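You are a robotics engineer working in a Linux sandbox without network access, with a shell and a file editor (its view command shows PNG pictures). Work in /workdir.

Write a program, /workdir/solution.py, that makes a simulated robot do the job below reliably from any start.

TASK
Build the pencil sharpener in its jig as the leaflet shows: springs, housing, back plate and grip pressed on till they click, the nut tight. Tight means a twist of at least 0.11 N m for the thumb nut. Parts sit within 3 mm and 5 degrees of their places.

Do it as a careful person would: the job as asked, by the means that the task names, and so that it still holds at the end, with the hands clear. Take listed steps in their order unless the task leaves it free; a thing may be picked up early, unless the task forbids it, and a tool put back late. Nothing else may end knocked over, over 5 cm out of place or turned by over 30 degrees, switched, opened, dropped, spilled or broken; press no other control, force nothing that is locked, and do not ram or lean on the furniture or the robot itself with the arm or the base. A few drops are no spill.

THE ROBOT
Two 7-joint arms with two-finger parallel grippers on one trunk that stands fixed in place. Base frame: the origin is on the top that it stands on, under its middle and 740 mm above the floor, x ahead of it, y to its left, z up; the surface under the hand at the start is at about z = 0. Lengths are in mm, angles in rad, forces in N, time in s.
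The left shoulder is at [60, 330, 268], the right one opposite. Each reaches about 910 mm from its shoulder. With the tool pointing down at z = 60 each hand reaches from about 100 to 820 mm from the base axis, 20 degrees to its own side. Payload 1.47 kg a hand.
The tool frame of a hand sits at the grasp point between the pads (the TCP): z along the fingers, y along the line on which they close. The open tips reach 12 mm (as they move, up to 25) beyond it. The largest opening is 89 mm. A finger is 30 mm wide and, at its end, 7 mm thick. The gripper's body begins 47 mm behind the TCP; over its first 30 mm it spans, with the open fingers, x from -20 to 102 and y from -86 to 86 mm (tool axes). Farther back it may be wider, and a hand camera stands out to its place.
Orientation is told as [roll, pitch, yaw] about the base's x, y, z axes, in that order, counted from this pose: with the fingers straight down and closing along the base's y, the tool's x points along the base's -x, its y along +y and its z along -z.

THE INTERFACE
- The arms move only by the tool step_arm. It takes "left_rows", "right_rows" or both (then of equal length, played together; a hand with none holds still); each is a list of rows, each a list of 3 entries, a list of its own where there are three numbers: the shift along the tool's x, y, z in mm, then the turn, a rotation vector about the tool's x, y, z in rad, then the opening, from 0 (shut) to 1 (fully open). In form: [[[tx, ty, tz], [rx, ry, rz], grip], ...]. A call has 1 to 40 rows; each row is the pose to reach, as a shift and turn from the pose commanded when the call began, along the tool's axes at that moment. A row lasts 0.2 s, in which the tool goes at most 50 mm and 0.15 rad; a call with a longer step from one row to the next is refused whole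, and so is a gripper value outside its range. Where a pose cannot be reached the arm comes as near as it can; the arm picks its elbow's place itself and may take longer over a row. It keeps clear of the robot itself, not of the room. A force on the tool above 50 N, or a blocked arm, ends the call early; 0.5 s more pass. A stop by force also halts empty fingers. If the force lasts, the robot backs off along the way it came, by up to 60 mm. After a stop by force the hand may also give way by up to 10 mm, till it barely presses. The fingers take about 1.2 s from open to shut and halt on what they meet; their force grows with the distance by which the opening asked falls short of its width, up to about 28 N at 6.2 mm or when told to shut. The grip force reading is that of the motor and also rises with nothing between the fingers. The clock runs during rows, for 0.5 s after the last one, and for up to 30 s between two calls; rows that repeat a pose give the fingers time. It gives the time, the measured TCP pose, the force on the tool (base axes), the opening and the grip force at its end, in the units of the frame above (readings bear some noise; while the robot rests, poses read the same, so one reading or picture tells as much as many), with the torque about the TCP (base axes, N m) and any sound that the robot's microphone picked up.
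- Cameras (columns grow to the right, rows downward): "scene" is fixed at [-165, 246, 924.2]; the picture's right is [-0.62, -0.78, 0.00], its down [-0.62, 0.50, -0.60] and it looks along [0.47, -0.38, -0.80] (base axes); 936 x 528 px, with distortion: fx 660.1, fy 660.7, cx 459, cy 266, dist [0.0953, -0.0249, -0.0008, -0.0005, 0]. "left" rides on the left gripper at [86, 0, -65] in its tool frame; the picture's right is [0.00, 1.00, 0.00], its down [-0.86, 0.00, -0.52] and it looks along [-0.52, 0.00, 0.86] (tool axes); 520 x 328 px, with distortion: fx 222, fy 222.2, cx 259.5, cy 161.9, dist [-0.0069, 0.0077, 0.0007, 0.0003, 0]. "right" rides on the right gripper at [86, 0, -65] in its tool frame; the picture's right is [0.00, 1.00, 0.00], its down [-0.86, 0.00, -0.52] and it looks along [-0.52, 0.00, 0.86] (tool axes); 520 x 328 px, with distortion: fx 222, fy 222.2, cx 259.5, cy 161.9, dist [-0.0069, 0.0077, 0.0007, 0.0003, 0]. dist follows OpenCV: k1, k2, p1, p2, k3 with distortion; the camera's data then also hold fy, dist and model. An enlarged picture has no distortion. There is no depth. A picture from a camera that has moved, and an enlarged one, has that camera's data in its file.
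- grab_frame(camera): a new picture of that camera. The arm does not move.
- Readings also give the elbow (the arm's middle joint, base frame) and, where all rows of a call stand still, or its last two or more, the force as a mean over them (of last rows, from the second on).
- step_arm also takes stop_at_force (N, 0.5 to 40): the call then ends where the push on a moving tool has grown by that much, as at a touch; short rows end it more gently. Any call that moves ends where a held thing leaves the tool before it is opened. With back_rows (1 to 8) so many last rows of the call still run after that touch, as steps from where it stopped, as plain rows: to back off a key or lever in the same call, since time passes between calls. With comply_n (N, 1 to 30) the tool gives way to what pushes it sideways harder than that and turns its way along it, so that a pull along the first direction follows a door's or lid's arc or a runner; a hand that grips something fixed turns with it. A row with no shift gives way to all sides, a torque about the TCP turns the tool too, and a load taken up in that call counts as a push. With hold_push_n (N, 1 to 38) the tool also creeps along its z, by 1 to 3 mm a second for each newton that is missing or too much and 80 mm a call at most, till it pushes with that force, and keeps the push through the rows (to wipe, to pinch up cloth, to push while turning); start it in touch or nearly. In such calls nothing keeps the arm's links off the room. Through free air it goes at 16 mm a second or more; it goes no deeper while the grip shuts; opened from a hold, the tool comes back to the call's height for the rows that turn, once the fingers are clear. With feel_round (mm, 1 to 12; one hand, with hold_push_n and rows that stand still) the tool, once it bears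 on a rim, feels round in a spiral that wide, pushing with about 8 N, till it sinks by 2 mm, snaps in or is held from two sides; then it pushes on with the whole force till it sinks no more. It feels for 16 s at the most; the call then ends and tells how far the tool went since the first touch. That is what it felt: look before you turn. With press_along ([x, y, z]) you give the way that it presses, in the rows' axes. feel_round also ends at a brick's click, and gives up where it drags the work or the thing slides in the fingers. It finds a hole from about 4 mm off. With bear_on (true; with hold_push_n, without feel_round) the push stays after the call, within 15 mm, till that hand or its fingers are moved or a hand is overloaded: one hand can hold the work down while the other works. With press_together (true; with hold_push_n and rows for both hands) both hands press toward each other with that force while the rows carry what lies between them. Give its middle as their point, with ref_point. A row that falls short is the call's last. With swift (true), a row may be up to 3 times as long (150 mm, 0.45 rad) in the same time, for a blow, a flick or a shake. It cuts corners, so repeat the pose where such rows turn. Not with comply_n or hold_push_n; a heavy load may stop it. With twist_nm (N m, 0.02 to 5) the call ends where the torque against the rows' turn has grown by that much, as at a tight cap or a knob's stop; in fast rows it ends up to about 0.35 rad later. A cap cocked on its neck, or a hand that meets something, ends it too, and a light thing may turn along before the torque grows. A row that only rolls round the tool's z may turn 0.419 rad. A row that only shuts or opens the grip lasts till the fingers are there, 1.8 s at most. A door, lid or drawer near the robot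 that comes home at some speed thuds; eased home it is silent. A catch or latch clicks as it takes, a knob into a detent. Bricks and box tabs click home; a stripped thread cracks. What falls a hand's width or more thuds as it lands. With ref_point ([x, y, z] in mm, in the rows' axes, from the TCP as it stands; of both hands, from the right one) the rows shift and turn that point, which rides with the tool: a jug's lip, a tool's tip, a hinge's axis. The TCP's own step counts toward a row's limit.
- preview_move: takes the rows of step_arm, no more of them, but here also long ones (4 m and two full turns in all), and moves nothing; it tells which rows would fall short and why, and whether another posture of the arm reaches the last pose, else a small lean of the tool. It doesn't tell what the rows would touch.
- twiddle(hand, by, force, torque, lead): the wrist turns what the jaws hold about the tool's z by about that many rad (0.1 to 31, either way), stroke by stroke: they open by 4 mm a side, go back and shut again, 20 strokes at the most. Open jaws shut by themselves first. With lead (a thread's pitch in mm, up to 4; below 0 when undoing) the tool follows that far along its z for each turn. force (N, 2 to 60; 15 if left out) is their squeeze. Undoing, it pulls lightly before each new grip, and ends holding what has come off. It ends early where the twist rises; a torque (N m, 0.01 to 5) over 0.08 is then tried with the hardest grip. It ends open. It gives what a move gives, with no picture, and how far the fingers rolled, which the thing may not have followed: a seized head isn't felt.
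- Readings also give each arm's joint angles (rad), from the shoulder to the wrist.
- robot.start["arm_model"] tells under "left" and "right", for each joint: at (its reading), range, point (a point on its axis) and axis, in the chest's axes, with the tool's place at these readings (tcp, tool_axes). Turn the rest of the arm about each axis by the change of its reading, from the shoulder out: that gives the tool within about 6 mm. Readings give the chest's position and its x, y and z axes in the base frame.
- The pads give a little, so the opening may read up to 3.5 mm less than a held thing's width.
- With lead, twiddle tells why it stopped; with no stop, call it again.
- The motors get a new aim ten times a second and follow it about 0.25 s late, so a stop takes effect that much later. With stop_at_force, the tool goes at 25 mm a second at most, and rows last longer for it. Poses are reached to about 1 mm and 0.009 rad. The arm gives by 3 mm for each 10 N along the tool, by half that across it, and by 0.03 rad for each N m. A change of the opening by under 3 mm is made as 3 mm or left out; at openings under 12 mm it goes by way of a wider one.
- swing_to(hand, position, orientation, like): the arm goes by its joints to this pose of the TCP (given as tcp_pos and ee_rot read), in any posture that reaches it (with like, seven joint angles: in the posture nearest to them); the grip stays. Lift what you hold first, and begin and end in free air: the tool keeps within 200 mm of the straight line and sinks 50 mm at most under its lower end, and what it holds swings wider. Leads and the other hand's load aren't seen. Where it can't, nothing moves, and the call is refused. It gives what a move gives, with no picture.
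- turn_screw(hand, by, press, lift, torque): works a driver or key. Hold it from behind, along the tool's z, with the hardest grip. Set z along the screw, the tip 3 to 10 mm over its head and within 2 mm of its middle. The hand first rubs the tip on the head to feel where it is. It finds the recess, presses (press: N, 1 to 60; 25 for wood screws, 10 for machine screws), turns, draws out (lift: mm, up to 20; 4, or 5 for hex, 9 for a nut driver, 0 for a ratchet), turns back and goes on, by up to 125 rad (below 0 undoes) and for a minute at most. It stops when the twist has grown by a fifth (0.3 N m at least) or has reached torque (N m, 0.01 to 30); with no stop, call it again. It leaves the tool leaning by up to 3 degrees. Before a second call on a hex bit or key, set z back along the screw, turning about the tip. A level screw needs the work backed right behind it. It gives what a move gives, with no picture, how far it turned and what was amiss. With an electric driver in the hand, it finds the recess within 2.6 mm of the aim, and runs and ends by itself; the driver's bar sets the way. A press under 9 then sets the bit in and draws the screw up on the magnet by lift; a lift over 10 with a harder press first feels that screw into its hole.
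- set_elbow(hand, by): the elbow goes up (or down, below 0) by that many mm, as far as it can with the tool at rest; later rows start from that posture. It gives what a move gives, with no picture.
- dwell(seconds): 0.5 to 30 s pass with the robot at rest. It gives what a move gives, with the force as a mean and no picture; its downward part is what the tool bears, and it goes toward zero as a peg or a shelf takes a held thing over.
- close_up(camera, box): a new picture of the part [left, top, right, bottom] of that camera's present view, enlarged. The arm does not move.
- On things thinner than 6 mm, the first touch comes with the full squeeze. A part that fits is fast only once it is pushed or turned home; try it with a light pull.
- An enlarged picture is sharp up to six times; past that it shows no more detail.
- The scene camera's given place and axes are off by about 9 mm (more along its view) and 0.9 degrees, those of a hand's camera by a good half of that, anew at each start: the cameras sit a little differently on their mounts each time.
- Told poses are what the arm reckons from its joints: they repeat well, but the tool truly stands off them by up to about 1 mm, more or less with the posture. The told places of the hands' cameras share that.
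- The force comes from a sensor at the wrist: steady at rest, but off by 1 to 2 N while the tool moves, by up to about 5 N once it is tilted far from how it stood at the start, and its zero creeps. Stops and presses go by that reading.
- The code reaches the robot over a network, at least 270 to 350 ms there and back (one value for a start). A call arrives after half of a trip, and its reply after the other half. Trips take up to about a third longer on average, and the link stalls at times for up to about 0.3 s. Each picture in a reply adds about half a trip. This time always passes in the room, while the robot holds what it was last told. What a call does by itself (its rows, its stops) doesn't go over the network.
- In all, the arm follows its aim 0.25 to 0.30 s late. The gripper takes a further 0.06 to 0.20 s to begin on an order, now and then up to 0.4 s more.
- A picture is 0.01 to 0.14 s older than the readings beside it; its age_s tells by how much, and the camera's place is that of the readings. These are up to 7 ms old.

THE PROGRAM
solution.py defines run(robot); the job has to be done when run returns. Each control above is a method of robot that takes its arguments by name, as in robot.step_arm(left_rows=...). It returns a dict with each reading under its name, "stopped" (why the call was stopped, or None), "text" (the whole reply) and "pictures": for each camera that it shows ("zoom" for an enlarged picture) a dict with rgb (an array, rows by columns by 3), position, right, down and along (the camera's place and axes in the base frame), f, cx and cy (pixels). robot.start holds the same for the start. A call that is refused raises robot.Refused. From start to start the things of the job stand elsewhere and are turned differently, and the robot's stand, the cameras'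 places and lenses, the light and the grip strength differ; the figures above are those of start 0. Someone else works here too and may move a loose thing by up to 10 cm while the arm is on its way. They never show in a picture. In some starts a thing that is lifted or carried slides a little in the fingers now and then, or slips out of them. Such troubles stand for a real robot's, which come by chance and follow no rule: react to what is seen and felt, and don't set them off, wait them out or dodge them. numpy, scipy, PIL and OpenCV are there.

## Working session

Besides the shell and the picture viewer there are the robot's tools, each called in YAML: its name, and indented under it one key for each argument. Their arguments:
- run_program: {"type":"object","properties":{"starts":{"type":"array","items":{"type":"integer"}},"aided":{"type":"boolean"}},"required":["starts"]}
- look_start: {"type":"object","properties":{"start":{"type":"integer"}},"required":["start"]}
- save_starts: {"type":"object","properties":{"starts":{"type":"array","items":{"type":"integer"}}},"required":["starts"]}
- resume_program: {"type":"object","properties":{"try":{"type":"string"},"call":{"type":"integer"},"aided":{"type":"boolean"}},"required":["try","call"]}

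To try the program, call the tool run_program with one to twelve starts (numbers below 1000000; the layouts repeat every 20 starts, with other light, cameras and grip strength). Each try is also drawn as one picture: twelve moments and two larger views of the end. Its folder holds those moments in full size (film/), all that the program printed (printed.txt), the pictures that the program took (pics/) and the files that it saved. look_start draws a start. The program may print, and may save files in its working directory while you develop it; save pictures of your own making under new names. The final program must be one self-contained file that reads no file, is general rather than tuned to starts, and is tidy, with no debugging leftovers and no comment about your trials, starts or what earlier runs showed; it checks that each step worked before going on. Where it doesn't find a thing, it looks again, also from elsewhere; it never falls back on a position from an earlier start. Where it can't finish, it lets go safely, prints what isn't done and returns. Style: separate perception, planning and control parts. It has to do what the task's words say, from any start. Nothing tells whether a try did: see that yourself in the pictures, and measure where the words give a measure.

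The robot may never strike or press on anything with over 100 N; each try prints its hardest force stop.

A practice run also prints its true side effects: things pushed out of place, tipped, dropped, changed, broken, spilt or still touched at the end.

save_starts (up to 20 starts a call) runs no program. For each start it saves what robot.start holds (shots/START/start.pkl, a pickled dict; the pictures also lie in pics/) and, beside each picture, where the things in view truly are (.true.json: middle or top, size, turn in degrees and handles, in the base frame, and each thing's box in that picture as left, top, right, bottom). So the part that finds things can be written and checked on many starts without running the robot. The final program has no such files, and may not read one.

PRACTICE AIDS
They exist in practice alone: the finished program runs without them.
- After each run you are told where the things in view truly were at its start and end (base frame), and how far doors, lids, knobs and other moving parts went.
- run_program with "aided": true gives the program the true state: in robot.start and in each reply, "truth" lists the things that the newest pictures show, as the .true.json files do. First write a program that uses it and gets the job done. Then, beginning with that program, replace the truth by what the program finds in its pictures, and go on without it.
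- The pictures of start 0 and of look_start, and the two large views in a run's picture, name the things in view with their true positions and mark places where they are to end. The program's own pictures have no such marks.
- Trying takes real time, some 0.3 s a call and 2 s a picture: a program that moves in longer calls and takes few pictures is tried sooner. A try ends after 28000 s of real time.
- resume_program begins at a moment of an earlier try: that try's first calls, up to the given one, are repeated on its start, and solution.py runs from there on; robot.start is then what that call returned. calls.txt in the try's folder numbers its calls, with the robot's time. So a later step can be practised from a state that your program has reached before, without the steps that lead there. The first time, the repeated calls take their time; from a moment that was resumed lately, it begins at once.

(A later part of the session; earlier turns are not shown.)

```bash
cd /workdir; cat src/60_job.py
```

```text
# =============================================================================
# The job
# =============================================================================

class Job:
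    """The right arm builds.  The left one fetches what the right can't take, and stops the crank while the nut is tightened."""

    TRIES = 10
    CLEAR_HEIGHT = 95.0
    THREAD_PITCH, NUT_TORQUE = 0.8, 0.16
    PROBES = [(0, 0)] + [(r * np.cos(a), r * np.sin(a)) for r, first in ((0.7, 0), (0.8, 0.8), (1.5, 0.4))
                         for a in first + np.array([0, 2, 1, 3]) * np.pi / 2]

    def __init__(self, robot):
        self.builder, self.helper = Arm(robot, "right"), Arm(robot, "left")
        self.world = World([self.builder.base, self.helper.base])
        self.planner = Planner(self.world, self.builder, self.helper)
        self.arm, self.load = self.helper, None
        self.todo = [("find the jig", self.find_jig), ("find the parts", self.find_parts)]
        for part in STEPS:
            self.todo.append((f"fit the {part.name}", partial(self.add, part)))
            if part is NUT:
                self.todo += [("run the nut down", self.run_nut_down), ("tighten the nut", self.tighten_nut)]
            if part in (NUT, GRIP):
                self.todo.append(("turn the crank to its place", self.set_crank))
        self.todo.append(("take the hands away", self.withdraw))

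    def run(self):
        while self.todo:
            self.persist(*self.todo[0])
            self.todo.pop(0)

    def persist(self, name, step):
        last = None
        for _ in range(self.TRIES):
            try:
                if last:
                    self.back_off()
                if isinstance(last, Unreachable):
                    with suppress(Unreachable):
                        self.travel_to_any(self.arm, self.planner.open_places(self.arm))
                return step()
            except Setback as setback:
                print(f"Setback in '{name}': {setback}.")
                last = setback
        raise Stuck(f"can't {name}")

    # ----- Getting about -----

    def use(self, arm):
        """Hands the work area over to an arm."""
        if arm is not self.arm:
            self.travel(self.arm, self.planner.parking[self.arm], 0)
            self.arm = arm

    def travel(self, arm, goal, opening=None, beyond=()):
        """Takes a hand to a pose, feeling its way wherever it is low; it has to be able to go on to the poses beyond."""
        opening = arm.opening if opening is None else opening
        boxes, ready = (hand_boxes(width) + ([self.load.box] if self.load else []) for width in (arm.opening, opening))
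        way = self.planner.route(arm, goal, boxes, ready, self.load)
        if way is None:
            raise Unreachable(f"the {arm.side} arm has no clear way")
        stride = Arm.CARRYING_SHIFT if self.load else Arm.ROW_SHIFT
        arm.go(way.rise, stride=stride)
        if way.slow:
            arm.swing(way.stops[1])
            arm.go(way.stops[2:-1], stride=stride)
        for stop in way.stops[-1 if way.slow else 1:]:
            arm.swing(stop)
        if not self.load and abs(opening - arm.opening) > 2:
            arm.open_to(opening)
        if distance(arm.aim, goal) > 1 or beyond:
            if not arm.can_follow([*way.descent, goal, *beyond]):
                raise Unreachable(f"the {arm.side} arm can't reach the place")
            path = steps_along([*way.descent, goal], 20, 0.1)
            free = [pose for pose in path if pose[2, 3] + min(box[4] for box in ready) > self.CLEAR_HEIGHT]
            if free:
                arm.go(free[1::2] + free[-1:], stride=stride)
            if len(free) < len(path):
                arm.go(path[len(free):], stop_at_force=7)

    def travel_to_any(self, arm, goals, opening=None):
        """Goes to the first of these poses that the arm can get to, and returns it."""
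        for goal in islice((goal for goal in goals if self.planner.reaches(arm, goal)), 25):
            self.planner.refused.append((arm, goal))
            with suppress(Unreachable):
                self.travel(arm, goal, opening)
                return self.planner.refused.pop()[1]
        raise Unreachable(f"the {arm.side} arm can't get to any of the places")

    def back_off(self):
        """After a setback, lifts the hand clear of the work and notes whether it has lost its part."""
        arm, load = self.arm, self.load
        if load and arm.load_width is None:
            self.world.last_seen[load.pick.part], self.load = load.pose, None
        if JIG in self.world.poses and distance_across(arm.aim, self.world.frame) < 110:
            lowest = self.load.box[4] if self.load else -finger_reach(arm.opening)
            arm.go([shifted(arm.aim, dz=max(0.0, self.world.top + 15 - arm.aim[2, 3] - lowest))], stop_at_force=12)

    def withdraw(self):
        self.travel(self.arm, turned(self.arm.base, self.world.frame @ flat(z=Arm.LOOKOUT_HEIGHT), 0))

    # ----- Finding things -----

    def lookouts(self, near, reach, stations):
        """Looks over the table, first within reach of a place; yields the pictures from each station."""
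        cells = self.world.cells()
        wanted = np.exp(-np.linalg.norm(cells[:, :2] - near[:2, 3], axis=1) / reach)
        self.use(self.builder)
        for _ in range(stations):
            self.travel_to_any(self.builder, self.planner.viewpoints(cells, wanted), 0)
            views = self.builder.panorama()
            yield views
            for view in views:
                wanted[view.sample(view.free_of(self.world.stand), cells) > 0.5] *= 0.05

    def survey(self, things, near, stations=9):
        """Looks over the table, first near a place, till the things are found."""
        world, views = self.world, []
        for fresh in self.lookouts(near, 400 if len(things) > 1 else 150, stations):
            views = views[-12:] * self.builder.calibrated + fresh
            world.review(fresh)
            for thing in world.loose() if JIG in world.poses else [JIG]:
                if thing not in world.poses and (fit := world.seek(thing, views)).score > thing.sure:
                    world.put(thing, fit.pose)
            if all(thing in world.poses for thing in things):
                return

    def look_round(self, place):
        """Pictures of a place from three sides."""
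        views = []
        for goals in self.planner.views_round(self.arm, place):
            with suppress(Unreachable):
                self.travel_to_any(self.arm, goals, 0)
                views += [self.arm.picture([130, top, 390, top + 164]) for top in (0, 76)]
        return views

    def recover(self, part):
        """Looks for a part that may have fallen: closely where it was lost, then farther off."""
        world, place = self.world, self.world.last_seen[part]
        best = world.seek_fallen(part, self.look_round(place), place)
        lookouts = self.lookouts(place, 150, 7)
        while best.score < max(part.sure, 0.6) and (views := next(lookouts, None)):
            best = best_of([best, world.seek_fallen(part, views)])
        if best.score > 0.8 * part.sure:
            world.put(part, best.pose)

    def find(self, thing):
        if thing in self.world.touched:
            self.recover(thing)
        else:
            self.survey([thing], self.world.last_seen.get(thing, self.world.frame))
        if thing not in self.world.poses:
            raise Stuck(f"the {thing.name} is nowhere to be seen")

    def find_jig(self):
        world, arm = self.world, self.builder
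        world.forget(JIG)
        self.find(JIG)
        self.planner.choose_parking(arm)
        self.travel(arm, world.frame @ flat(-20, 0, Arm.LOOKOUT_HEIGHT), 0)
        view = arm.whole_picture()
        leaflet = find_leaflet(view, world.frame)
        if leaflet.score > LEAFLET.sure:
            world.put(LEAFLET, leaflet.pose)
        self.calibrate(arm)
        if LEAFLET in world.poses:
            view.pose = view.hand @ arm.mount
            world.put(LEAFLET, find_leaflet(view, world.frame).pose)

    def calibrate(self, arm):
        """Measures how an arm's camera sits, from pictures of the jig."""
        world, views = self.world, []
        for goal in self.planner.calibration_views(arm):
            with suppress(Unreachable):
                self.travel_to_any(arm, [goal], FULL_OPENING)
                views.append(self.picture_of(JIG, 12))
        if len(views) < 3:
            raise Setback("the jig can't be seen from enough sides")
        fit, mount = calibrate(views, world.shape(JIG), world.frame, world.around(world.frame, *world.members(JIG)), arm.mount)
        if fit.score < (0.47 if arm is self.builder else 0.35):
            raise Setback("the pictures of the jig don't agree")
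        arm.mount, arm.calibrated = mount, True
        if arm is self.builder:
            world.put(JIG, upright(fit.pose))

    def find_parts(self):
        self.survey(self.world.loose(), self.world.frame, 6)

    def picture_of(self, thing, margin=4.0):
        return self.arm.picture_of(apply(self.world.poses[thing], self.world.shape(thing).corners), margin)

    # ----- Taking and setting down -----

    def add(self, part):
        """Brings a part into its seat.  One that isn't held as it has to be is set down in a good place and taken again."""
        for _ in range(12):
            if part in self.world.fitted:
                return self.inspect(part)
            if not self.load:
                self.take(next(filter(self.planner.hemmed_in, STEPS[STEPS.index(part) + 1:]), part))
            elif self.load.pick.part is part and self.load.ready:
                self.fit()
            else:
                self.set_down()
        raise Setback(f"the {part.name} can't be brought to hand")

    def take(self, part):
        world, holder = self.world, self.world.holder(part)
        if holder not in world.poses:
            self.find(holder)
        try:
            pick = self.approach(part)
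            for thing in dict.fromkeys([holder, part]):
                if not world.locate(thing, [self.picture_of(thing, 12)], 3 if thing is holder else 1):
                    raise Setback(f"the {thing.name} isn't where it was")
            self.grasp(pick)
        except Setback:
            world.forget(world.holder(part))
            raise

    def approach(self, part):
        """Brings a hand above a part, ready to take it; returns how."""
        world = self.world
        for _ in range(18):
            pick, pose = self.planner.pick(part), world.poses[part]
            if pick is None:
                break
            self.use(pick.arm)
            if not pick.arm.calibrated:
                self.calibrate(pick.arm)
            top = max(thing.shape.heights(world.poses[thing]).max() for thing in world.members(world.holder(part)))
            try:
                self.travel(pick.arm, pick.hover(pose, top), pick.grasp.opening, [pick.hand(pose)])
                return pick
            except Unreachable:
                self.planner.refused.append((pick.arm, pick.hand(pose)))
        self.planner.refused.clear()
        raise Unreachable(f"there is no way to take the {part.name}")

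    def grasp(self, pick):
        """From above a part: goes down round it, makes sure that it is still there, shuts the fingers and lifts it."""
        world, arm, part = self.world, pick.arm, pick.part
        hand = pick.hand(world.poses[part])
        world.touched.add(part)
        if arm.follow([drawn_back(hand, arm.aim[2, 3] - hand[2, 3]), hand], stop_at_force=6) and distance(arm.pose, hand) > 1.5:
            self.planner.bumps.append(hand)
            raise Setback(f"the fingers met something beside the {part.name}")
        if not world.locate(part, [self.picture_of(part)], 1) or distance(pick.hand(world.poses[part]), hand) > 3.5:
            raise Setback(f"the {part.name} isn't between the fingers")
        arm.open_to(0)
        views = [self.picture_of(part)]
        held = inverse(views[0].hand) @ world.poses[part] @ flat(yaw=pick.turn)
        fit, slid = world.locate_held(part, pick.grasp, held, views)
        if fit.score < World.SEEN or not -5 < arm.opening - pick.grasp.width < 2.5:
            arm.open_to(pick.grasp.opening)
            raise Setback(f"the fingers didn't get hold of the {part.name}")
        world.lift(part)
        self.load, arm.load_width = Load(pick, fit.pose if slid else held, fit.pose), arm.opening
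        arm.go([drawn_back(arm.aim, 35 + 25 * max(0.0, pick.grasp.lean))], stop_at_force=12)
        self.measure_load()

    def measure_load(self, views=None):
        load, part = self.load, self.load.pick.part
        corners = apply(load.pose, part.shape.corners)
        fit, slid = self.world.locate_held(part, load.pick.grasp, load.taken, views or [self.arm.picture_of(corners, 15)])
        if slid or fit.score < World.SEEN:
            fit, slid = self.world.locate_held(part, load.pick.grasp, load.taken, [self.arm.picture_of(corners, 50)])
        if fit.score < World.SEEN:
            load.doubt = 30.0
            raise Setback(f"the {part.name} isn't seen in the fingers")
        load.taken, load.held, load.doubt = fit.pose if slid else load.taken, fit.pose, 0.0

    def release(self, pose, gap, rise):
        """Lets the part go where it stands, and draws the fingers up."""
        pick, self.load = self.load.pick, None
        self.world.put(pick.part, pose)
        pick.arm.open_to(pick.grasp.width + gap)
        pick.arm.go([shifted(pick.arm.aim, dz=rise)], stride=15)

    def set_down(self):
        """Lowers the part till it touches.  If it does so early, and again in another place, it hangs lower than it seems."""
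        arm, load = self.arm, self.load
        with suppress(Setback):
            self.measure_load()
        above = self.travel_to_any(arm, (shifted(hand, dz=20 + load.doubt) for hand in self.planner.spots(load)))
        arm.follow([shifted(above, dz=-23 - load.doubt)], stop_at_force=4)
        if above[2, 3] - arm.pose[2, 3] < 15 and not load.bumped:
            load.bumped = True
            self.planner.bumps.append(above)
            arm.go([shifted(above, dz=20)])
            raise Setback(f"something is in the way of the {load.pick.part.name}")
        self.release(load.pick.part.shape.on_table(load.pose), 10, 35)

    # ----- Fitting -----

    def fit(self):
        world, arm, load = self.world, self.builder, self.load
        part = load.pick.part
        height, base = part.halts[0]
        target = world.target(part, base, height)
        self.travel(arm, load.hand_for(shifted(target, dz=max(height + 10, world.top + 18 - target[2, 3]))))
        self.measure_load()
        for number, (height, base) in enumerate(part.halts):
            if number:
                self.feel_down(target, height, height + 1.5)
            target = self.line_up(height, base)
        self.feel_down(target, part.rest if part.slides_home else part.rest - 2.5, part.rest + part.leeway)
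        if part.clicks and not arm.press():
            load.tries += 1
            raise Setback(f"the {part.name} didn't click")
        rest = flat(z=part.rest) if part is NUT else leaning(CRANK_SAG * (part is CRANK))
        world.fitted.append(part)
        self.release(flat(*load.pose[:2, 3], target[2, 3], yaw_of(load.pose)) @ rest, 5, 45)

    def line_up(self, height, base):
        """Halts the part above its seat, measures it and what it has to meet, and brings the two in line; returns the seat."""
        world, arm, load = self.world, self.builder, self.load
        part = load.pick.part
        halt = load.hand_for(shifted(world.target(part, base, height), dz=height)) @ flat(part.peek)
        arm.follow([shifted(halt, dz=arm.aim[2, 3] - halt[2, 3]), halt], stop_at_force=5)
        if distance(arm.pose, halt) > 3:
            raise Setback(f"the {part.name} met something above its seat")
        both = np.r_[apply(load.pose, part.shape.corners), apply(world.frame @ part.seat, part.shape.corners)]
        views = [self.picture_of(JIG), arm.picture_of(both, 2)]
        self.measure_load(views)
        if not load.ready:
            raise Setback(f"the {part.name} has slid in the fingers")
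        extra = [(part.shape, views[0].hand @ load.held)]
        world.locate_jig(views, extra)
        if base is not JIG:
            world.locate_fitted(base, views, extra)
        target = world.target(part, base, height)
        arm.arrive(load.hand_for(shifted(target, dz=height)), 0.025 if height > 20 or part.turns == ROUND else 0.0)
        return target

    def feel_down(self, target, goal, enough):
        """Lowers the part towards a height above its seat; where it catches before it is low enough, it is tried a little aside."""
        arm, load = self.builder, self.load
        part = load.pick.part
        probes = [shifted(target, dx, dy) for dx, dy in self.PROBES]
        if part is CRANK:
            probes[1:1] = [target @ flat(yaw=turn) for turn in (0.14, -0.14)]
        for number, probe in enumerate(probes):
            hand = load.hand_for(probe)
            if number:
                arm.go([shifted(arm.aim, dz=2.5)])
                arm.arrive(shifted(hand, dz=arm.pose[2, 3] - hand[2, 3]), 0.0)
            gently = part.touch < 2 and arm.aim[2, 3] - hand[2, 3] < goal + 12
            arm.follow([shifted(hand, dz=goal)], 0.4 if gently else Arm.ROW_SHIFT, stop_at_force=part.touch if gently else max(part.touch, 3))
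            if arm.pose[2, 3] - hand[2, 3] < enough:
                return
        load.tries += 1
        raise Setback(f"the {part.name} catches on something")

    def inspect(self, part):
        """Looks, from several sides if need be, whether a part that was let go sits in its seat."""
        world, arm = self.world, self.builder
        for turn in (None, -1.2, 1.2):
            if turn is not None:
                self.travel(arm, turned(arm.base, flat(*world.poses[part][:2, 3], world.top + 45), turn))
            views = [self.picture_of(part, 10)]
            if part in (ROLLER, RING, HOUSING, BACK, COLLAR):
                views.append(arm.picture_of(apply(world.poses[SPINDLE], [(0, 0, 50), (0, 0, 84)]), 12))
                world.locate_fitted(SPINDLE, views, [])
            if world.seated(part, views):
                return
        world.fitted.remove(part)
        world.forget(part)
        raise Setback(f"the {part.name} isn't in its seat")

    # ----- The nut and the crank -----

    def hand_over_nut(self, turn):
        """Brings the builder's open fingers beside the nut."""
        arm, goal = self.builder, self.planner.over_nut(turn)
        if distance(arm.aim, goal) > 8:
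            self.travel(arm, shifted(goal, dz=40), 34)
            arm.go([goal], stop_at_force=6)
        else:
            arm.open_to(34)
            arm.swing(goal)

    def crank_angle(self):
        """How far the crank stands from its place, as seen from beside the nut."""
        for turn in (2.6, 0.8, -1.2):
            self.hand_over_nut(turn)
            view = self.builder.picture_of(apply(self.world.frame @ CRANK.seat, at_height(circle(0, 0, 55), 12)))
            angle = self.world.locate_crank([view])
            if angle is not None:
                return angle
        raise Setback("the crank isn't seen")

    def stroke(self, sweep):
        """Turns the nut clockwise.  The hand bears down on it meanwhile, which brakes the spindle."""
        self.hand_over_nut(2.6)
        return self.builder.roll(-sweep, hold_push_n=6, twist_nm=0.06)

    def run_nut_down(self):
        """Turns the nut till the crank turns with it."""
        for _ in range(7):
            self.stroke(5.2)
        angle = self.crank_angle()
        for _ in range(8):
            sweep = float(np.clip(angle % (2 * np.pi), 1.5, 5.2))
            stopped, expected = self.stroke(sweep), angle - sweep
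            angle = self.crank_angle()
            if stopped or abs(wrap(angle - expected)) < 0.4:
                return
        raise Setback("the nut doesn't come down on the crank")

    def set_crank(self, tolerance=0.02):
        """Turns the crank to its place by the nut."""
        for _ in range(5):
            angle = self.crank_angle()
            if abs(angle) < tolerance:
                return
            self.hand_over_nut(angle / 2)
            self.builder.roll(-angle)
        raise Setback("the crank doesn't stay in its place")

    def tighten_nut(self):
        """Twists the nut while the helper's fingers stand in the crank's way."""
        helper = self.helper
        self.set_crank(0.5)
        plan = self.planner.crank_stop()
        if plan is None:
            raise Stuck("the left hand can't get to the crank")
        (high, ready, stop), turn, angle = plan
        self.hand_over_nut(turn)
        try:
            helper.swing(high)
            helper.go([ready, stop @ flat(z=30)])
            helper.go([stop], stop_at_force=6)
            for _ in range(12):
                self.hand_over_nut(turn)
                if "torque asked for" in (self.builder.twiddle(angle, self.THREAD_PITCH, self.NUT_TORQUE) or ""):
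                    break
            else:
                raise Setback("the nut doesn't get tight")
        finally:
            if distance(helper.aim, stop) < distance(high, stop) - 5:
                helper.go([ready, high], stride=20)
            helper.swing(self.planner.parking[helper])
        self.crank_angle()
        if not self.world.seated(NUT, [self.picture_of(NUT, 10)]):
            raise Setback("the nut doesn't sit on the crank")

    # ----- Giving up -----

    def let_go(self):
        """Sets down what is held, and takes the hand away."""
        with suppress(Setback):
            self.back_off()
        with suppress(Setback):
            if self.load:
                self.set_down()
        with suppress(Setback):
            self.withdraw()


def run(robot):
    job = Job(robot)
    try:
        job.run()
        print("The sharpener is built.")
    except Stuck as reason:
        job.let_go()
        print(f"Stopped: {reason}. Not done: {'; '.join(name for name, _ in job.todo)}.")
```

```bash
cd /workdir; cat src/30_fit.py src/35_search.py src/36_fallen.py
```

```text
@dataclass
class Fit:
    """A pose found in pictures, and the share of its edges that the pictures bear out."""
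    pose: np.ndarray
    score: float


def best_of(fits):
    return max(fits, key=lambda fit: fit.score, default=Fit(flat(), 0.0))


def sensitivities(trace, pivot):
    """How far each edge point moves across its edge, in pixels, for small shifts and turns about the pivot."""
    arms = trace.points - pivot[:3, 3]
    moves = [np.broadcast_to(axis, arms.shape) for axis in pivot[:3, :3].T]
    moves += [np.cross(axis, arms) for axis in pivot[:3, :3].T]
    return np.stack([trace.displacement(trace.points + 1e-4 * move) / 1e-4 for move in moves], 1)


def traces_of(views, shape, pose, others, width):
    traces = []
    for view in views:
        scale = view.focal / np.linalg.norm(pose[:3, 3] - view.pose[:3, 3])
        trace = EdgeTrace(view, shape, pose, others, 2.5 * width, 1.0 if width * scale < 5 else 2.0)
        if len(trace.index):
            traces.append(trace)
    return traces


def settle(traces, jacobians, width, spread, offset):
    """The step in the unknowns that lays the edge points on the pictures' edges, given their prior spread."""
    step = np.zeros(len(spread))
    for _ in range(8):
        matrix, pull = np.diag(spread ** -2.0), -(offset + step) / spread ** 2
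        for trace, jacobian in zip(traces, jacobians):
            pixels = max(0.8, width * trace.scale)
            miss, sure, _ = trace.match(jacobian @ step, pixels)
            weight = sure * trace.weights / (3 * pixels ** 2)
            matrix += jacobian.T @ (jacobian * weight[:, None])
            pull += jacobian.T @ (weight * miss)
        step += np.linalg.solve(matrix, pull)
    return step


def rate(views, shape, pose, others=(), width=0.25):
    traces = traces_of(views, shape, pose, others, width)
    if not traces:
        return Fit(pose, 0.0)
    found = np.concatenate([t.match(np.zeros(len(t.index)), max(1.0, width * t.scale))[2] for t in traces])
    weights = np.concatenate([t.weights for t in traces])
    return Fit(pose, float(found @ weights / (weights.sum() + 3)))


def likeliest(views, shape, poses, others, count):
    """The poses, of many rough ones, that the views bear out best."""
    return sorted(poses, key=lambda pose: -rate(views, shape, pose, others, 1.5).score)[:count]


def refine(views, shape, pose, spread, others=(), widths=(1.5, 0.8, 0.4, 0.2, 0.2), pivot=None, width=0.25):
    """Fits a shape's pose; spread is the uncertainty of the given pose along and about the pivot's axes."""
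    pivot = pose if pivot is None else pivot
    spread, rest = np.array(spread, float), inverse(pivot) @ pose
    offset = np.zeros(6)
    for stage in widths:
        frame = pivot @ from_vector(offset)
        traces = traces_of(views, shape, frame @ rest, others, stage)
        step = settle(traces, [sensitivities(trace, frame) for trace in traces], stage, spread, offset)
        offset = to_vector(from_vector(offset) @ from_vector(step))
    return rate(views, shape, pivot @ from_vector(offset) @ rest, others, width)


# Bounds on brightness, red over green and yellow over blue, as logarithms of the ratios to the table.
TINTS = {"teal": ((-3, -3, -3), (0.2, -0.1, 0.0)), "red": ((-3, 0.25, 0.0), (0.3, 3, 3)),
         "brass": ((-1, 0.04, 0.3), (1, 0.4, 1.2)), "wood": ((-0.5, 0.05, 0.15), (0.5, 0.25, 0.5)),
         "cream": ((-0.1, -0.02, 0.06), (1, 0.15, 0.3)), "black": ((-3, -0.2, -0.2), (-0.25, 0.2, 0.2))}


class EdgeMap:
    """The edges in some views as they would lie on a level plane, at 1 mm a pixel; directions are kept as doubled angles."""

    def __init__(self, views, low, high, z, known=()):
        self.low = np.floor(low)
        size = (np.ceil(high) - self.low).astype(int)
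        self.edges, seen = np.zeros((*size[::-1], 2), np.float32), np.zeros(size[::-1], np.float32)
        for view in views:
            outline = view.onto_plane(view.size * [(0, 0), (1, 0), (1, 1), (0, 1)], z)[:, :2] - self.low
            first, last = outline.min(0).clip(0, size).astype(int), outline.max(0).clip(0, size).astype(int)
            if (last - first > 8).all():
                edges, weight = self._flattened(view, view.free_of(known), self.low + first, last - first, z)
                window = np.s_[first[1]:last[1], first[0]:last[0]]
                self.edges[window] += edges * weight[..., None]
                seen[window] += weight
        self.edges /= np.maximum(seen, 0.05)[..., None]

    @staticmethod
    def _flattened(view, mask, corner, size, z):
        x, y = np.meshgrid(corner[0] + np.arange(size[0]), corner[1] + np.arange(size[1]))
        points = np.dstack([x, y, np.full(x.shape, z)])
        pixels = view.project(points).astype(np.float32)
        height = view.pose[2, 3] - z
        weight = (height / np.linalg.norm(points - view.pose[:3, 3], axis=2)) ** 2
        weight *= (weight > 0.2) * cv2.remap(mask, pixels[..., 0], pixels[..., 1], cv2.INTER_NEAREST)
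        picture = cv2.GaussianBlur(view.channels, (0, 0), max(0.5, 0.4 * view.focal / height))
        picture = cv2.remap(picture, pixels[..., 0], pixels[..., 1], cv2.INTER_LINEAR, borderMode=cv2.BORDER_REPLICATE)
        picture = cv2.GaussianBlur(picture, (0, 0), 0.7)
        gx, gy = (cv2.Scharr(picture, -1, dx, 1 - dx, scale=1 / 32) for dx in (1, 0))
        doubled = np.dstack([(gx * gx - gy * gy).sum(2), (2 * gx * gy).sum(2)])
        floor = (0.025 * (picture[..., :1] + 25.0)) ** 2
        return doubled / (np.linalg.norm(doubled, axis=2, keepdims=True) + floor), weight.astype(np.float32)

    def matches(self, points, tangents, weights, period, count):
        """The best places and yaws, as (score, x, y, yaw), for a flat figure that repeats after that period."""
        middle = (points.min(0) + points.max(0)) / 2
        radius = np.linalg.norm(points - middle, axis=1).max()
        cell = int(np.clip(round(radius / 16), 1, 4))
        rows, columns = np.array(self.edges.shape[:2]) // cell
        edges = self.edges[:rows * cell, :columns * cell].reshape(rows, cell, columns, cell, 2).mean((1, 3))
        half = int(radius / cell) + 2
        edges = cv2.copyMakeBorder(edges, half, half, half, half, cv2.BORDER_CONSTANT)
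        direction, found = 2 * np.arctan2(tangents[:, 0], -tangents[:, 1]), []
        for yaw in np.arange(0, period, 2 * cell / radius) if period else [0.0]:
            turn = flat(yaw=yaw)[:2, :2]
            column, row = np.round((points - middle) @ turn.T / cell).astype(int).T + half
            figure = np.zeros((2 * half + 1, 2 * half + 1, 2), np.float32)
            np.add.at(figure, (row, column), np.c_[np.cos(direction + 2 * yaw), np.sin(direction + 2 * yaw)] * weights[:, None])
            scores = cv2.matchTemplate(edges, figure, cv2.TM_CCORR) / weights.sum()
            for _ in range(count if not period else 3):
                _, score, _, place = cv2.minMaxLoc(scores)
                cv2.circle(scores, place, max(6, half // 2), -1.0, -1)
                centre = self.low + (np.array(place) + 0.5) * cell - 0.5
                found.append((score, centre, yaw, centre - turn @ middle))
        best = []
        for score, centre, yaw, origin in sorted(found, key=lambda match: -match[0]):
            if all(np.linalg.norm(centre - c) > radius / 2 or abs(wrap(yaw - a, period or 1)) > 0.6 for _, c, a, _ in best):
                best.append((score, centre, yaw, origin))
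                if len(best) == count:
                    break
        return [(score, *origin, yaw) for score, _, yaw, origin in best]


def main_face(shape):
    """The height at which the shape has the most level edges, and those edges."""
    points, tangents, _, radius, weights = shape.edges
    heights = np.where(np.abs(tangents[:, 2]) < 0.01, points[:, 2] + radius, np.inf)
    levels = np.unique(heights[np.isfinite(heights)].round())[::-1]
    z = max(levels, key=lambda level: weights[np.abs(heights - level) < 1.6].sum())
    near = np.abs(heights - z) < 1.6
    return float(np.mean(heights[near])), points[near, :2], tangents[near, :2], weights[near]


def best_views(views, shape, pose, count):
    """The views that show most of a thing, and largest."""
    points = apply(pose, shape.edges[0][::7])

    def worth(view):
        pixels = view.project(points)
        column, row = pixels[view.contains(pixels)].astype(int).T
        return (view.clear[row, column].sum() / len(points)) ** 2 * view.focal / np.linalg.norm(pose[:3, 3] - view.pose[:3, 3])

    worths = np.array([worth(view) for view in views])
    return [views[i] for i in np.argsort(-worths)[:count] if worths[i] > 0.05]


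def share_in_view(views, shape, pose, others):
    points = apply(pose, shape.edges[0][::5] + (0, 0, 0.5))
    seen = [(view.sample(view.clear, points) > 0.5) & ~hidden(points, view.pose[:3, 3], others)
            for view in best_views(views, shape, pose, 3)]
    return float(np.any(seen, 0).mean()) if seen else 0.0


def colour_match(views, shape, pose, others):
    """The share of its upper side that shows the right tint beside the grey table, for the worst of a shape's colours."""
    matches, bodies = {}, [(shape, pose), *others]
    rings = [at_height(circle(*pose[:2, 3], shape.radius + gap), 1.0) for gap in (8, 40, 80)]
    for view in views:
        table = next((tints for tints in (view.tints(ring, bodies) for ring in rings) if len(tints) > 3), None)
        for prism in shape.prisms:
            if prism.colour in TINTS and table is not None:
                depths = [0] if tilt_of(pose) < 0.7 else np.linspace(0, prism.high - prism.low, 8)
                points = np.vstack([prism.face(2 * shape.spacing) - (0, 0, depth) for depth in depths])
                tints = view.tints(apply(pose, points) + (0, 0, 0.5), bodies) - np.median(table, 0)
                low, high = TINTS[prism.colour]
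                matches.setdefault(prism.colour, []).extend(((tints > low) & (tints < high)).all(1))
    return min([float(np.mean(found)) for found in matches.values() if len(found) > 5], default=1.0)


def examine(views, shape, pose, turns, others, slack=0.0):
    """Fits a thing that may be at about this pose, with slack also higher or aslant; the score is for edges and colours."""
    views, slant = best_views(views, shape, pose, 3), 1e-4 + 0.05 * slack
    spread = (4, 4, 0.05 + slack, slant, slant, 1e-4 if turns == ROUND and tilt_of(pose) < 0.1 else 0.06)
    fit = refine(views, shape, pose, spread, others, (2.5, 1.5, 0.8, 0.6)[slack > 0:], flat(*apply(pose, shape.middle)), 0.6)
    return replace(fit, score=fit.score * min(1.0, 0.3 + 1.4 * colour_match(views, shape, fit.pose, others)))


def search(views, shape, turns, low, high, others):
    """The best fit for a thing that stands in full view on the table, within a rectangle and apart from the others."""
    face, points, tangents, weights = main_face(shape)
    edges = EdgeMap(views, low, high, TABLE_HEIGHT + face, others)
    matches = edges.matches(points, tangents, weights, 0.0 if turns == ROUND else 2 * np.pi / turns, 6)
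    fits = [examine(views, shape, flat(x, y, TABLE_HEIGHT, yaw), turns, others)
            for score, x, y, yaw in matches if score > 0.6 * matches[0][0]]
    best = best_of(fit for fit in fits if share_in_view(views, shape, fit.pose, others) > 0.8)
    if turns == 1 and best.score > 0.2:
        best = best_of([best, *(examine(views, shape, pose, turns, others) for pose in look_alikes(shape, best.pose, turns))])
    return best


def look_alikes(shape, pose, turns):
    """The other poses in which a thing shows much the same outline: turned by quarters, and a round or fallen one end for end."""
    middle = flat(*(shape.prisms[0].corner_min + shape.prisms[0].corner_max) / 2, shape.height / 2)
    flips = (0, np.pi) if turns == ROUND or tilt_of(pose) > 0.6 else (0,)
    quarters = range(1 if turns == ROUND else 4)
    return [pose @ middle @ leaning(flip) @ flat(yaw=quarter * np.pi / 2) @ inverse(middle) for flip in flips for quarter in quarters][1:]


def rough_shifts(views, pose):
    """The shifts of the jig (x, y) and of the camera on its mount (x, y, z) that explain where each view shows the jig's plate."""
    face, points, tangents, weights = main_face(JIG.shape)
    place, turn = pose[:2, 3], pose[:2, :2].T
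    rows, misses = [np.eye(5) / 5], [np.zeros(5)]
    for view in views:
        edges = EdgeMap([view], place - 150, place + 150, pose[2, 3] + face)
        seen = np.array(edges.matches(points @ turn, tangents @ turn, weights, 0.0, 1)[0][1:3])
        sight = pose[:3, 3] - view.pose[:3, 3]
        if np.linalg.norm(seen - place) < 60:
            rows.append(np.c_[turn.T, np.c_[-np.eye(2), sight[:2] / sight[2]] @ view.pose[:3, :3]])
            misses.append(seen - place)
    return np.linalg.lstsq(np.vstack(rows), np.concatenate(misses), rcond=None)[0]


def calibrate(views, shape, pose, others, mount):
    """Fits the camera's mount, together with the pose of the jig, which it has seen with the hand at several headings."""
    spread = np.array([10, 10, 0.05, 0.002, 0.002, 0.1, 7, 7, 7, 0.01, 0.01, 0.01])
    offset = np.zeros(12)
    offset[[0, 1, 6, 7, 8]] = rough_shifts(views, pose)
    for width in (4, 3, 2, 1.2, 0.7, 0.4, 0.25, 0.2, 0.2, None):
        frame = pose @ from_vector(offset[:6])
        for view in views:
            view.pose = view.hand @ mount @ from_vector(offset[6:])
        if width:
            traces = traces_of(views, shape, frame, others, width)
            jacobians = [np.c_[sensitivities(t, frame), -sensitivities(t, t.view.pose)] for t in traces]
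            offset += settle(traces, jacobians, width, spread, offset)
    return rate(views, shape, frame, others), mount @ from_vector(offset[6:])


def find_leaflet(view, jig):
    """The leaflet is the bright board beyond the jig."""
    light = cv2.morphologyEx(view.channels[..., 0], cv2.MORPH_CLOSE, np.ones((9, 9)))
    picture = cv2.merge([np.log(cv2.GaussianBlur(light, (0, 0), 1.5) + 10), view.clear])
    points, _, outward = (column[::3] for column in LEAFLET.shape.edges[:3])
    places = at_height(grid((120, -300), (460, 300), 8), 0)
    best = Fit(jig, 0.0)
    for yaw in np.arange(-0.7, 0.71, 0.03):
        inner, outer = (view.sample(picture, apply(jig, places[:, None] + apply(flat(yaw=yaw), points + reach * outward)))
                        for reach in (-8, 8))
        seen = inner[..., 1] * outer[..., 1]
        scores = ((inner[..., 0] - outer[..., 0]).clip(-0.2, 0.2) * seen).sum(1) / (0.2 * seen.sum(1) + 4)
        best = best_of([best, Fit(jig @ flat(*places[scores.argmax()], yaw), float(scores.max()))])
    return replace(best, pose=refine([view], LEAFLET.shape, best.pose, (5, 5, 0.1, 1e-4, 1e-4, 0.02), widths=(4, 2.5)).pose)


class StrayEdges:
    """The edges in a view that no known body explains: for eight directions, how far each pixel is from the nearest one."""

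    def __init__(self, view, known, ignored):
        gx, gy, light = view.slopes(1.0)
        doubled = (gx * gx - gy * gy).sum(2) + 2j * (gx * gy).sum(2)
        edges = (np.abs(doubled) > (0.025 * light) ** 2) & (view.free_of(ignored) > 0)
        traces = [EdgeTrace(view, shape, pose, known, 0) for shape, pose in known]
        pixels = np.vstack([trace.pixels for trace in traces]).round().astype(int)
        normals = np.vstack([trace.normals for trace in traces]) @ (1, 1j)
        self.view, self.gaps = view, np.zeros((8, *edges.shape), np.float32)
        for gaps, turn in zip(self.gaps, np.exp(-0.25j * np.pi * np.arange(8))):
            explained = np.zeros(edges.shape, np.uint8)
            explained[tuple(pixels[np.abs(np.angle(normals ** 2 * turn)) < 1.4].T[::-1])] = 1
            stray = edges & (np.abs(np.angle(doubled * turn)) < 0.6) & (cv2.dilate(explained, np.ones((9, 9))) == 0)
            gaps[:] = cv2.distanceTransform(np.uint8(~stray), cv2.DIST_L2, 3)
        self.pixels = np.argwhere(self.gaps.min(0) == 0)[:, ::-1]

    def match(self, edges, poses, width):
        """For each pose: the weight of the edge points that fall near stray edges, and of those that are in view."""
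        points, tangents, _, radius, weights = (column.astype(np.float32) for column in edges)
        near = self.view.contains(self.view.project(apply_all(poses, points.mean(0))), -40)
        local = (inverse(self.view.pose) @ poses[near]).astype(np.float32).transpose(0, 2, 1)
        places = points @ local[:, :3, :3] + local[:, 3:, :3]
        normals = unit(np.cross(tangents @ local[:, :3, :3], places))
        places += radius[:, None] * normals
        scale = self.view.focal / np.maximum(places[..., 2:], 1.0)
        column, row = (self.view.centre + scale * places[..., :2]).clip(0, self.view.size - 1).round().astype(int).T
        direction = np.round(np.arctan2(normals[..., 1], normals[..., 0]) * 8 / np.pi).astype(int).T % 8
        sums = np.zeros((2, len(poses)))
        sums[:, near] = weights @ np.exp(-self.gaps[direction, row, column] / (width * scale.T[0])), weights @ self.view.clear[row, column]
        return sums

    def scatter(self, part, levels, random, count):
        """Random poses in which a part rests at one of these levels, aslant if above the table, and touches a stray edge."""
        level, rests = random.choice(levels, count), part.shape.rests
        stances = rests[(random.normal((0, 0, 0.5), 1, (count, 3)) @ rests[:, 2, :3].T).argmax(1)]
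        poses = (from_vector(np.outer(level > 3, (0, 0, 0, 1, 1, 0)) * random.normal(0, 0.25, (count, 6)))
                 @ from_vector(np.outer(random.uniform(-np.pi, np.pi, count), (0, 0, 0, 0, 0, 1))) @ stances)
        poses[:, 2, 3] += level
        touching = apply_all(poses, random.choice(part.shape.edges[0], count))
        poses[:, :3, 3] += self.view.onto_plane(random.choice(self.pixels, count), touching[:, 2:]) - touching
        return poses


def fallen_guesses(strays, part, levels):
    """Rough poses for a part that may lie in any way: many random ones climb towards the stray edges, and the best are kept."""
    shape, random, free = part.shape, np.random.default_rng(0), float(max(levels) > 3)
    usable = np.flatnonzero((shape.edges[3] < 1) | ~shape.edges[2].any(1))
    edges = [column[usable[np.linspace(0, len(usable) - 1, 90).astype(int)]] for column in shape.edges]
    size, total = np.ptp(shape.corners, axis=0).max(), sum(len(stray.pixels) for stray in strays)

    def scores(poses, width):
        near, seen = np.sum([stray.match(edges, poses, width) for stray in strays], 0)
        return near / np.maximum(seen, (1 + free) * edges[4].sum())

    widths = np.geomspace(1 + size / 25, 0.6, 16)
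    seeds = [stray.scatter(part, levels, random, 1 + 10000 * len(stray.pixels) // total) for stray in strays * 6]
    poses = np.vstack(seeds)[np.argsort(-np.concatenate([scores(batch, widths[0]) for batch in seeds]))[:400]]
    for width in widths:
        tries = np.repeat(poses, 16, 0)
        steps = from_vector(random.normal(0, width, (len(tries), 6)) * (1, 1, free, 2 * free / size, 2 * free / size, 2 / size))
        steps[::16] = np.eye(4)
        centres = apply_all(tries, shape.middle)
        steps[:, :3, 3] += centres - apply_all(steps[:, :3, :3] @ np.eye(3, 4), centres)
        tries = steps @ tries
        tries[:, 2, 3] -= (tries[:, 2, :3] @ shape.corners.T + tries[:, 2, 3:]).min(1).clip(None, 0)
        rating = scores(tries, width).reshape(-1, 16)
        poses = tries[16 * np.arange(len(poses)) + rating.argmax(1)][np.argsort(-rating.max(1))]
    guesses = []
    for pose in poses:
        if all(np.abs(apply(pose - other, [(0, 0, 0), (0, 0, size)])).max() > size / 3 for other in guesses):
            guesses.append(pose)
    return guesses[:10]


def search_fallen(views, part, levels, known, ignored):
    """The best fit for a part that may lie in any way at one of these levels over the table, among the known bodies.

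    Above the table a fit is freer to match anything, and counts a little less; so does one that is upside down.
    """
    shape, slack = part.shape, 2.0 if max(levels) > 3 else 0.3
    strays = [stray for stray in (StrayEdges(view, known, ignored) for view in views) if len(stray.pixels)]

    def fitted(pose):
        fit = examine(views, shape, pose, part.turns, known, slack)
        share = share_in_view(views, shape, fit.pose, known) * (shape.heights(fit.pose).min() > -1.5)
        return replace(fit, score=fit.score * min(1.0, 1.6 * share) * (1 - 0.04 * slack - 0.03 * (tilt_of(fit.pose) > 2.6)))

    best = best_of(map(fitted, fallen_guesses(strays, part, levels) if strays else []))
    return best_of([best, *map(fitted, look_alikes(shape, best.pose, part.turns))])
```

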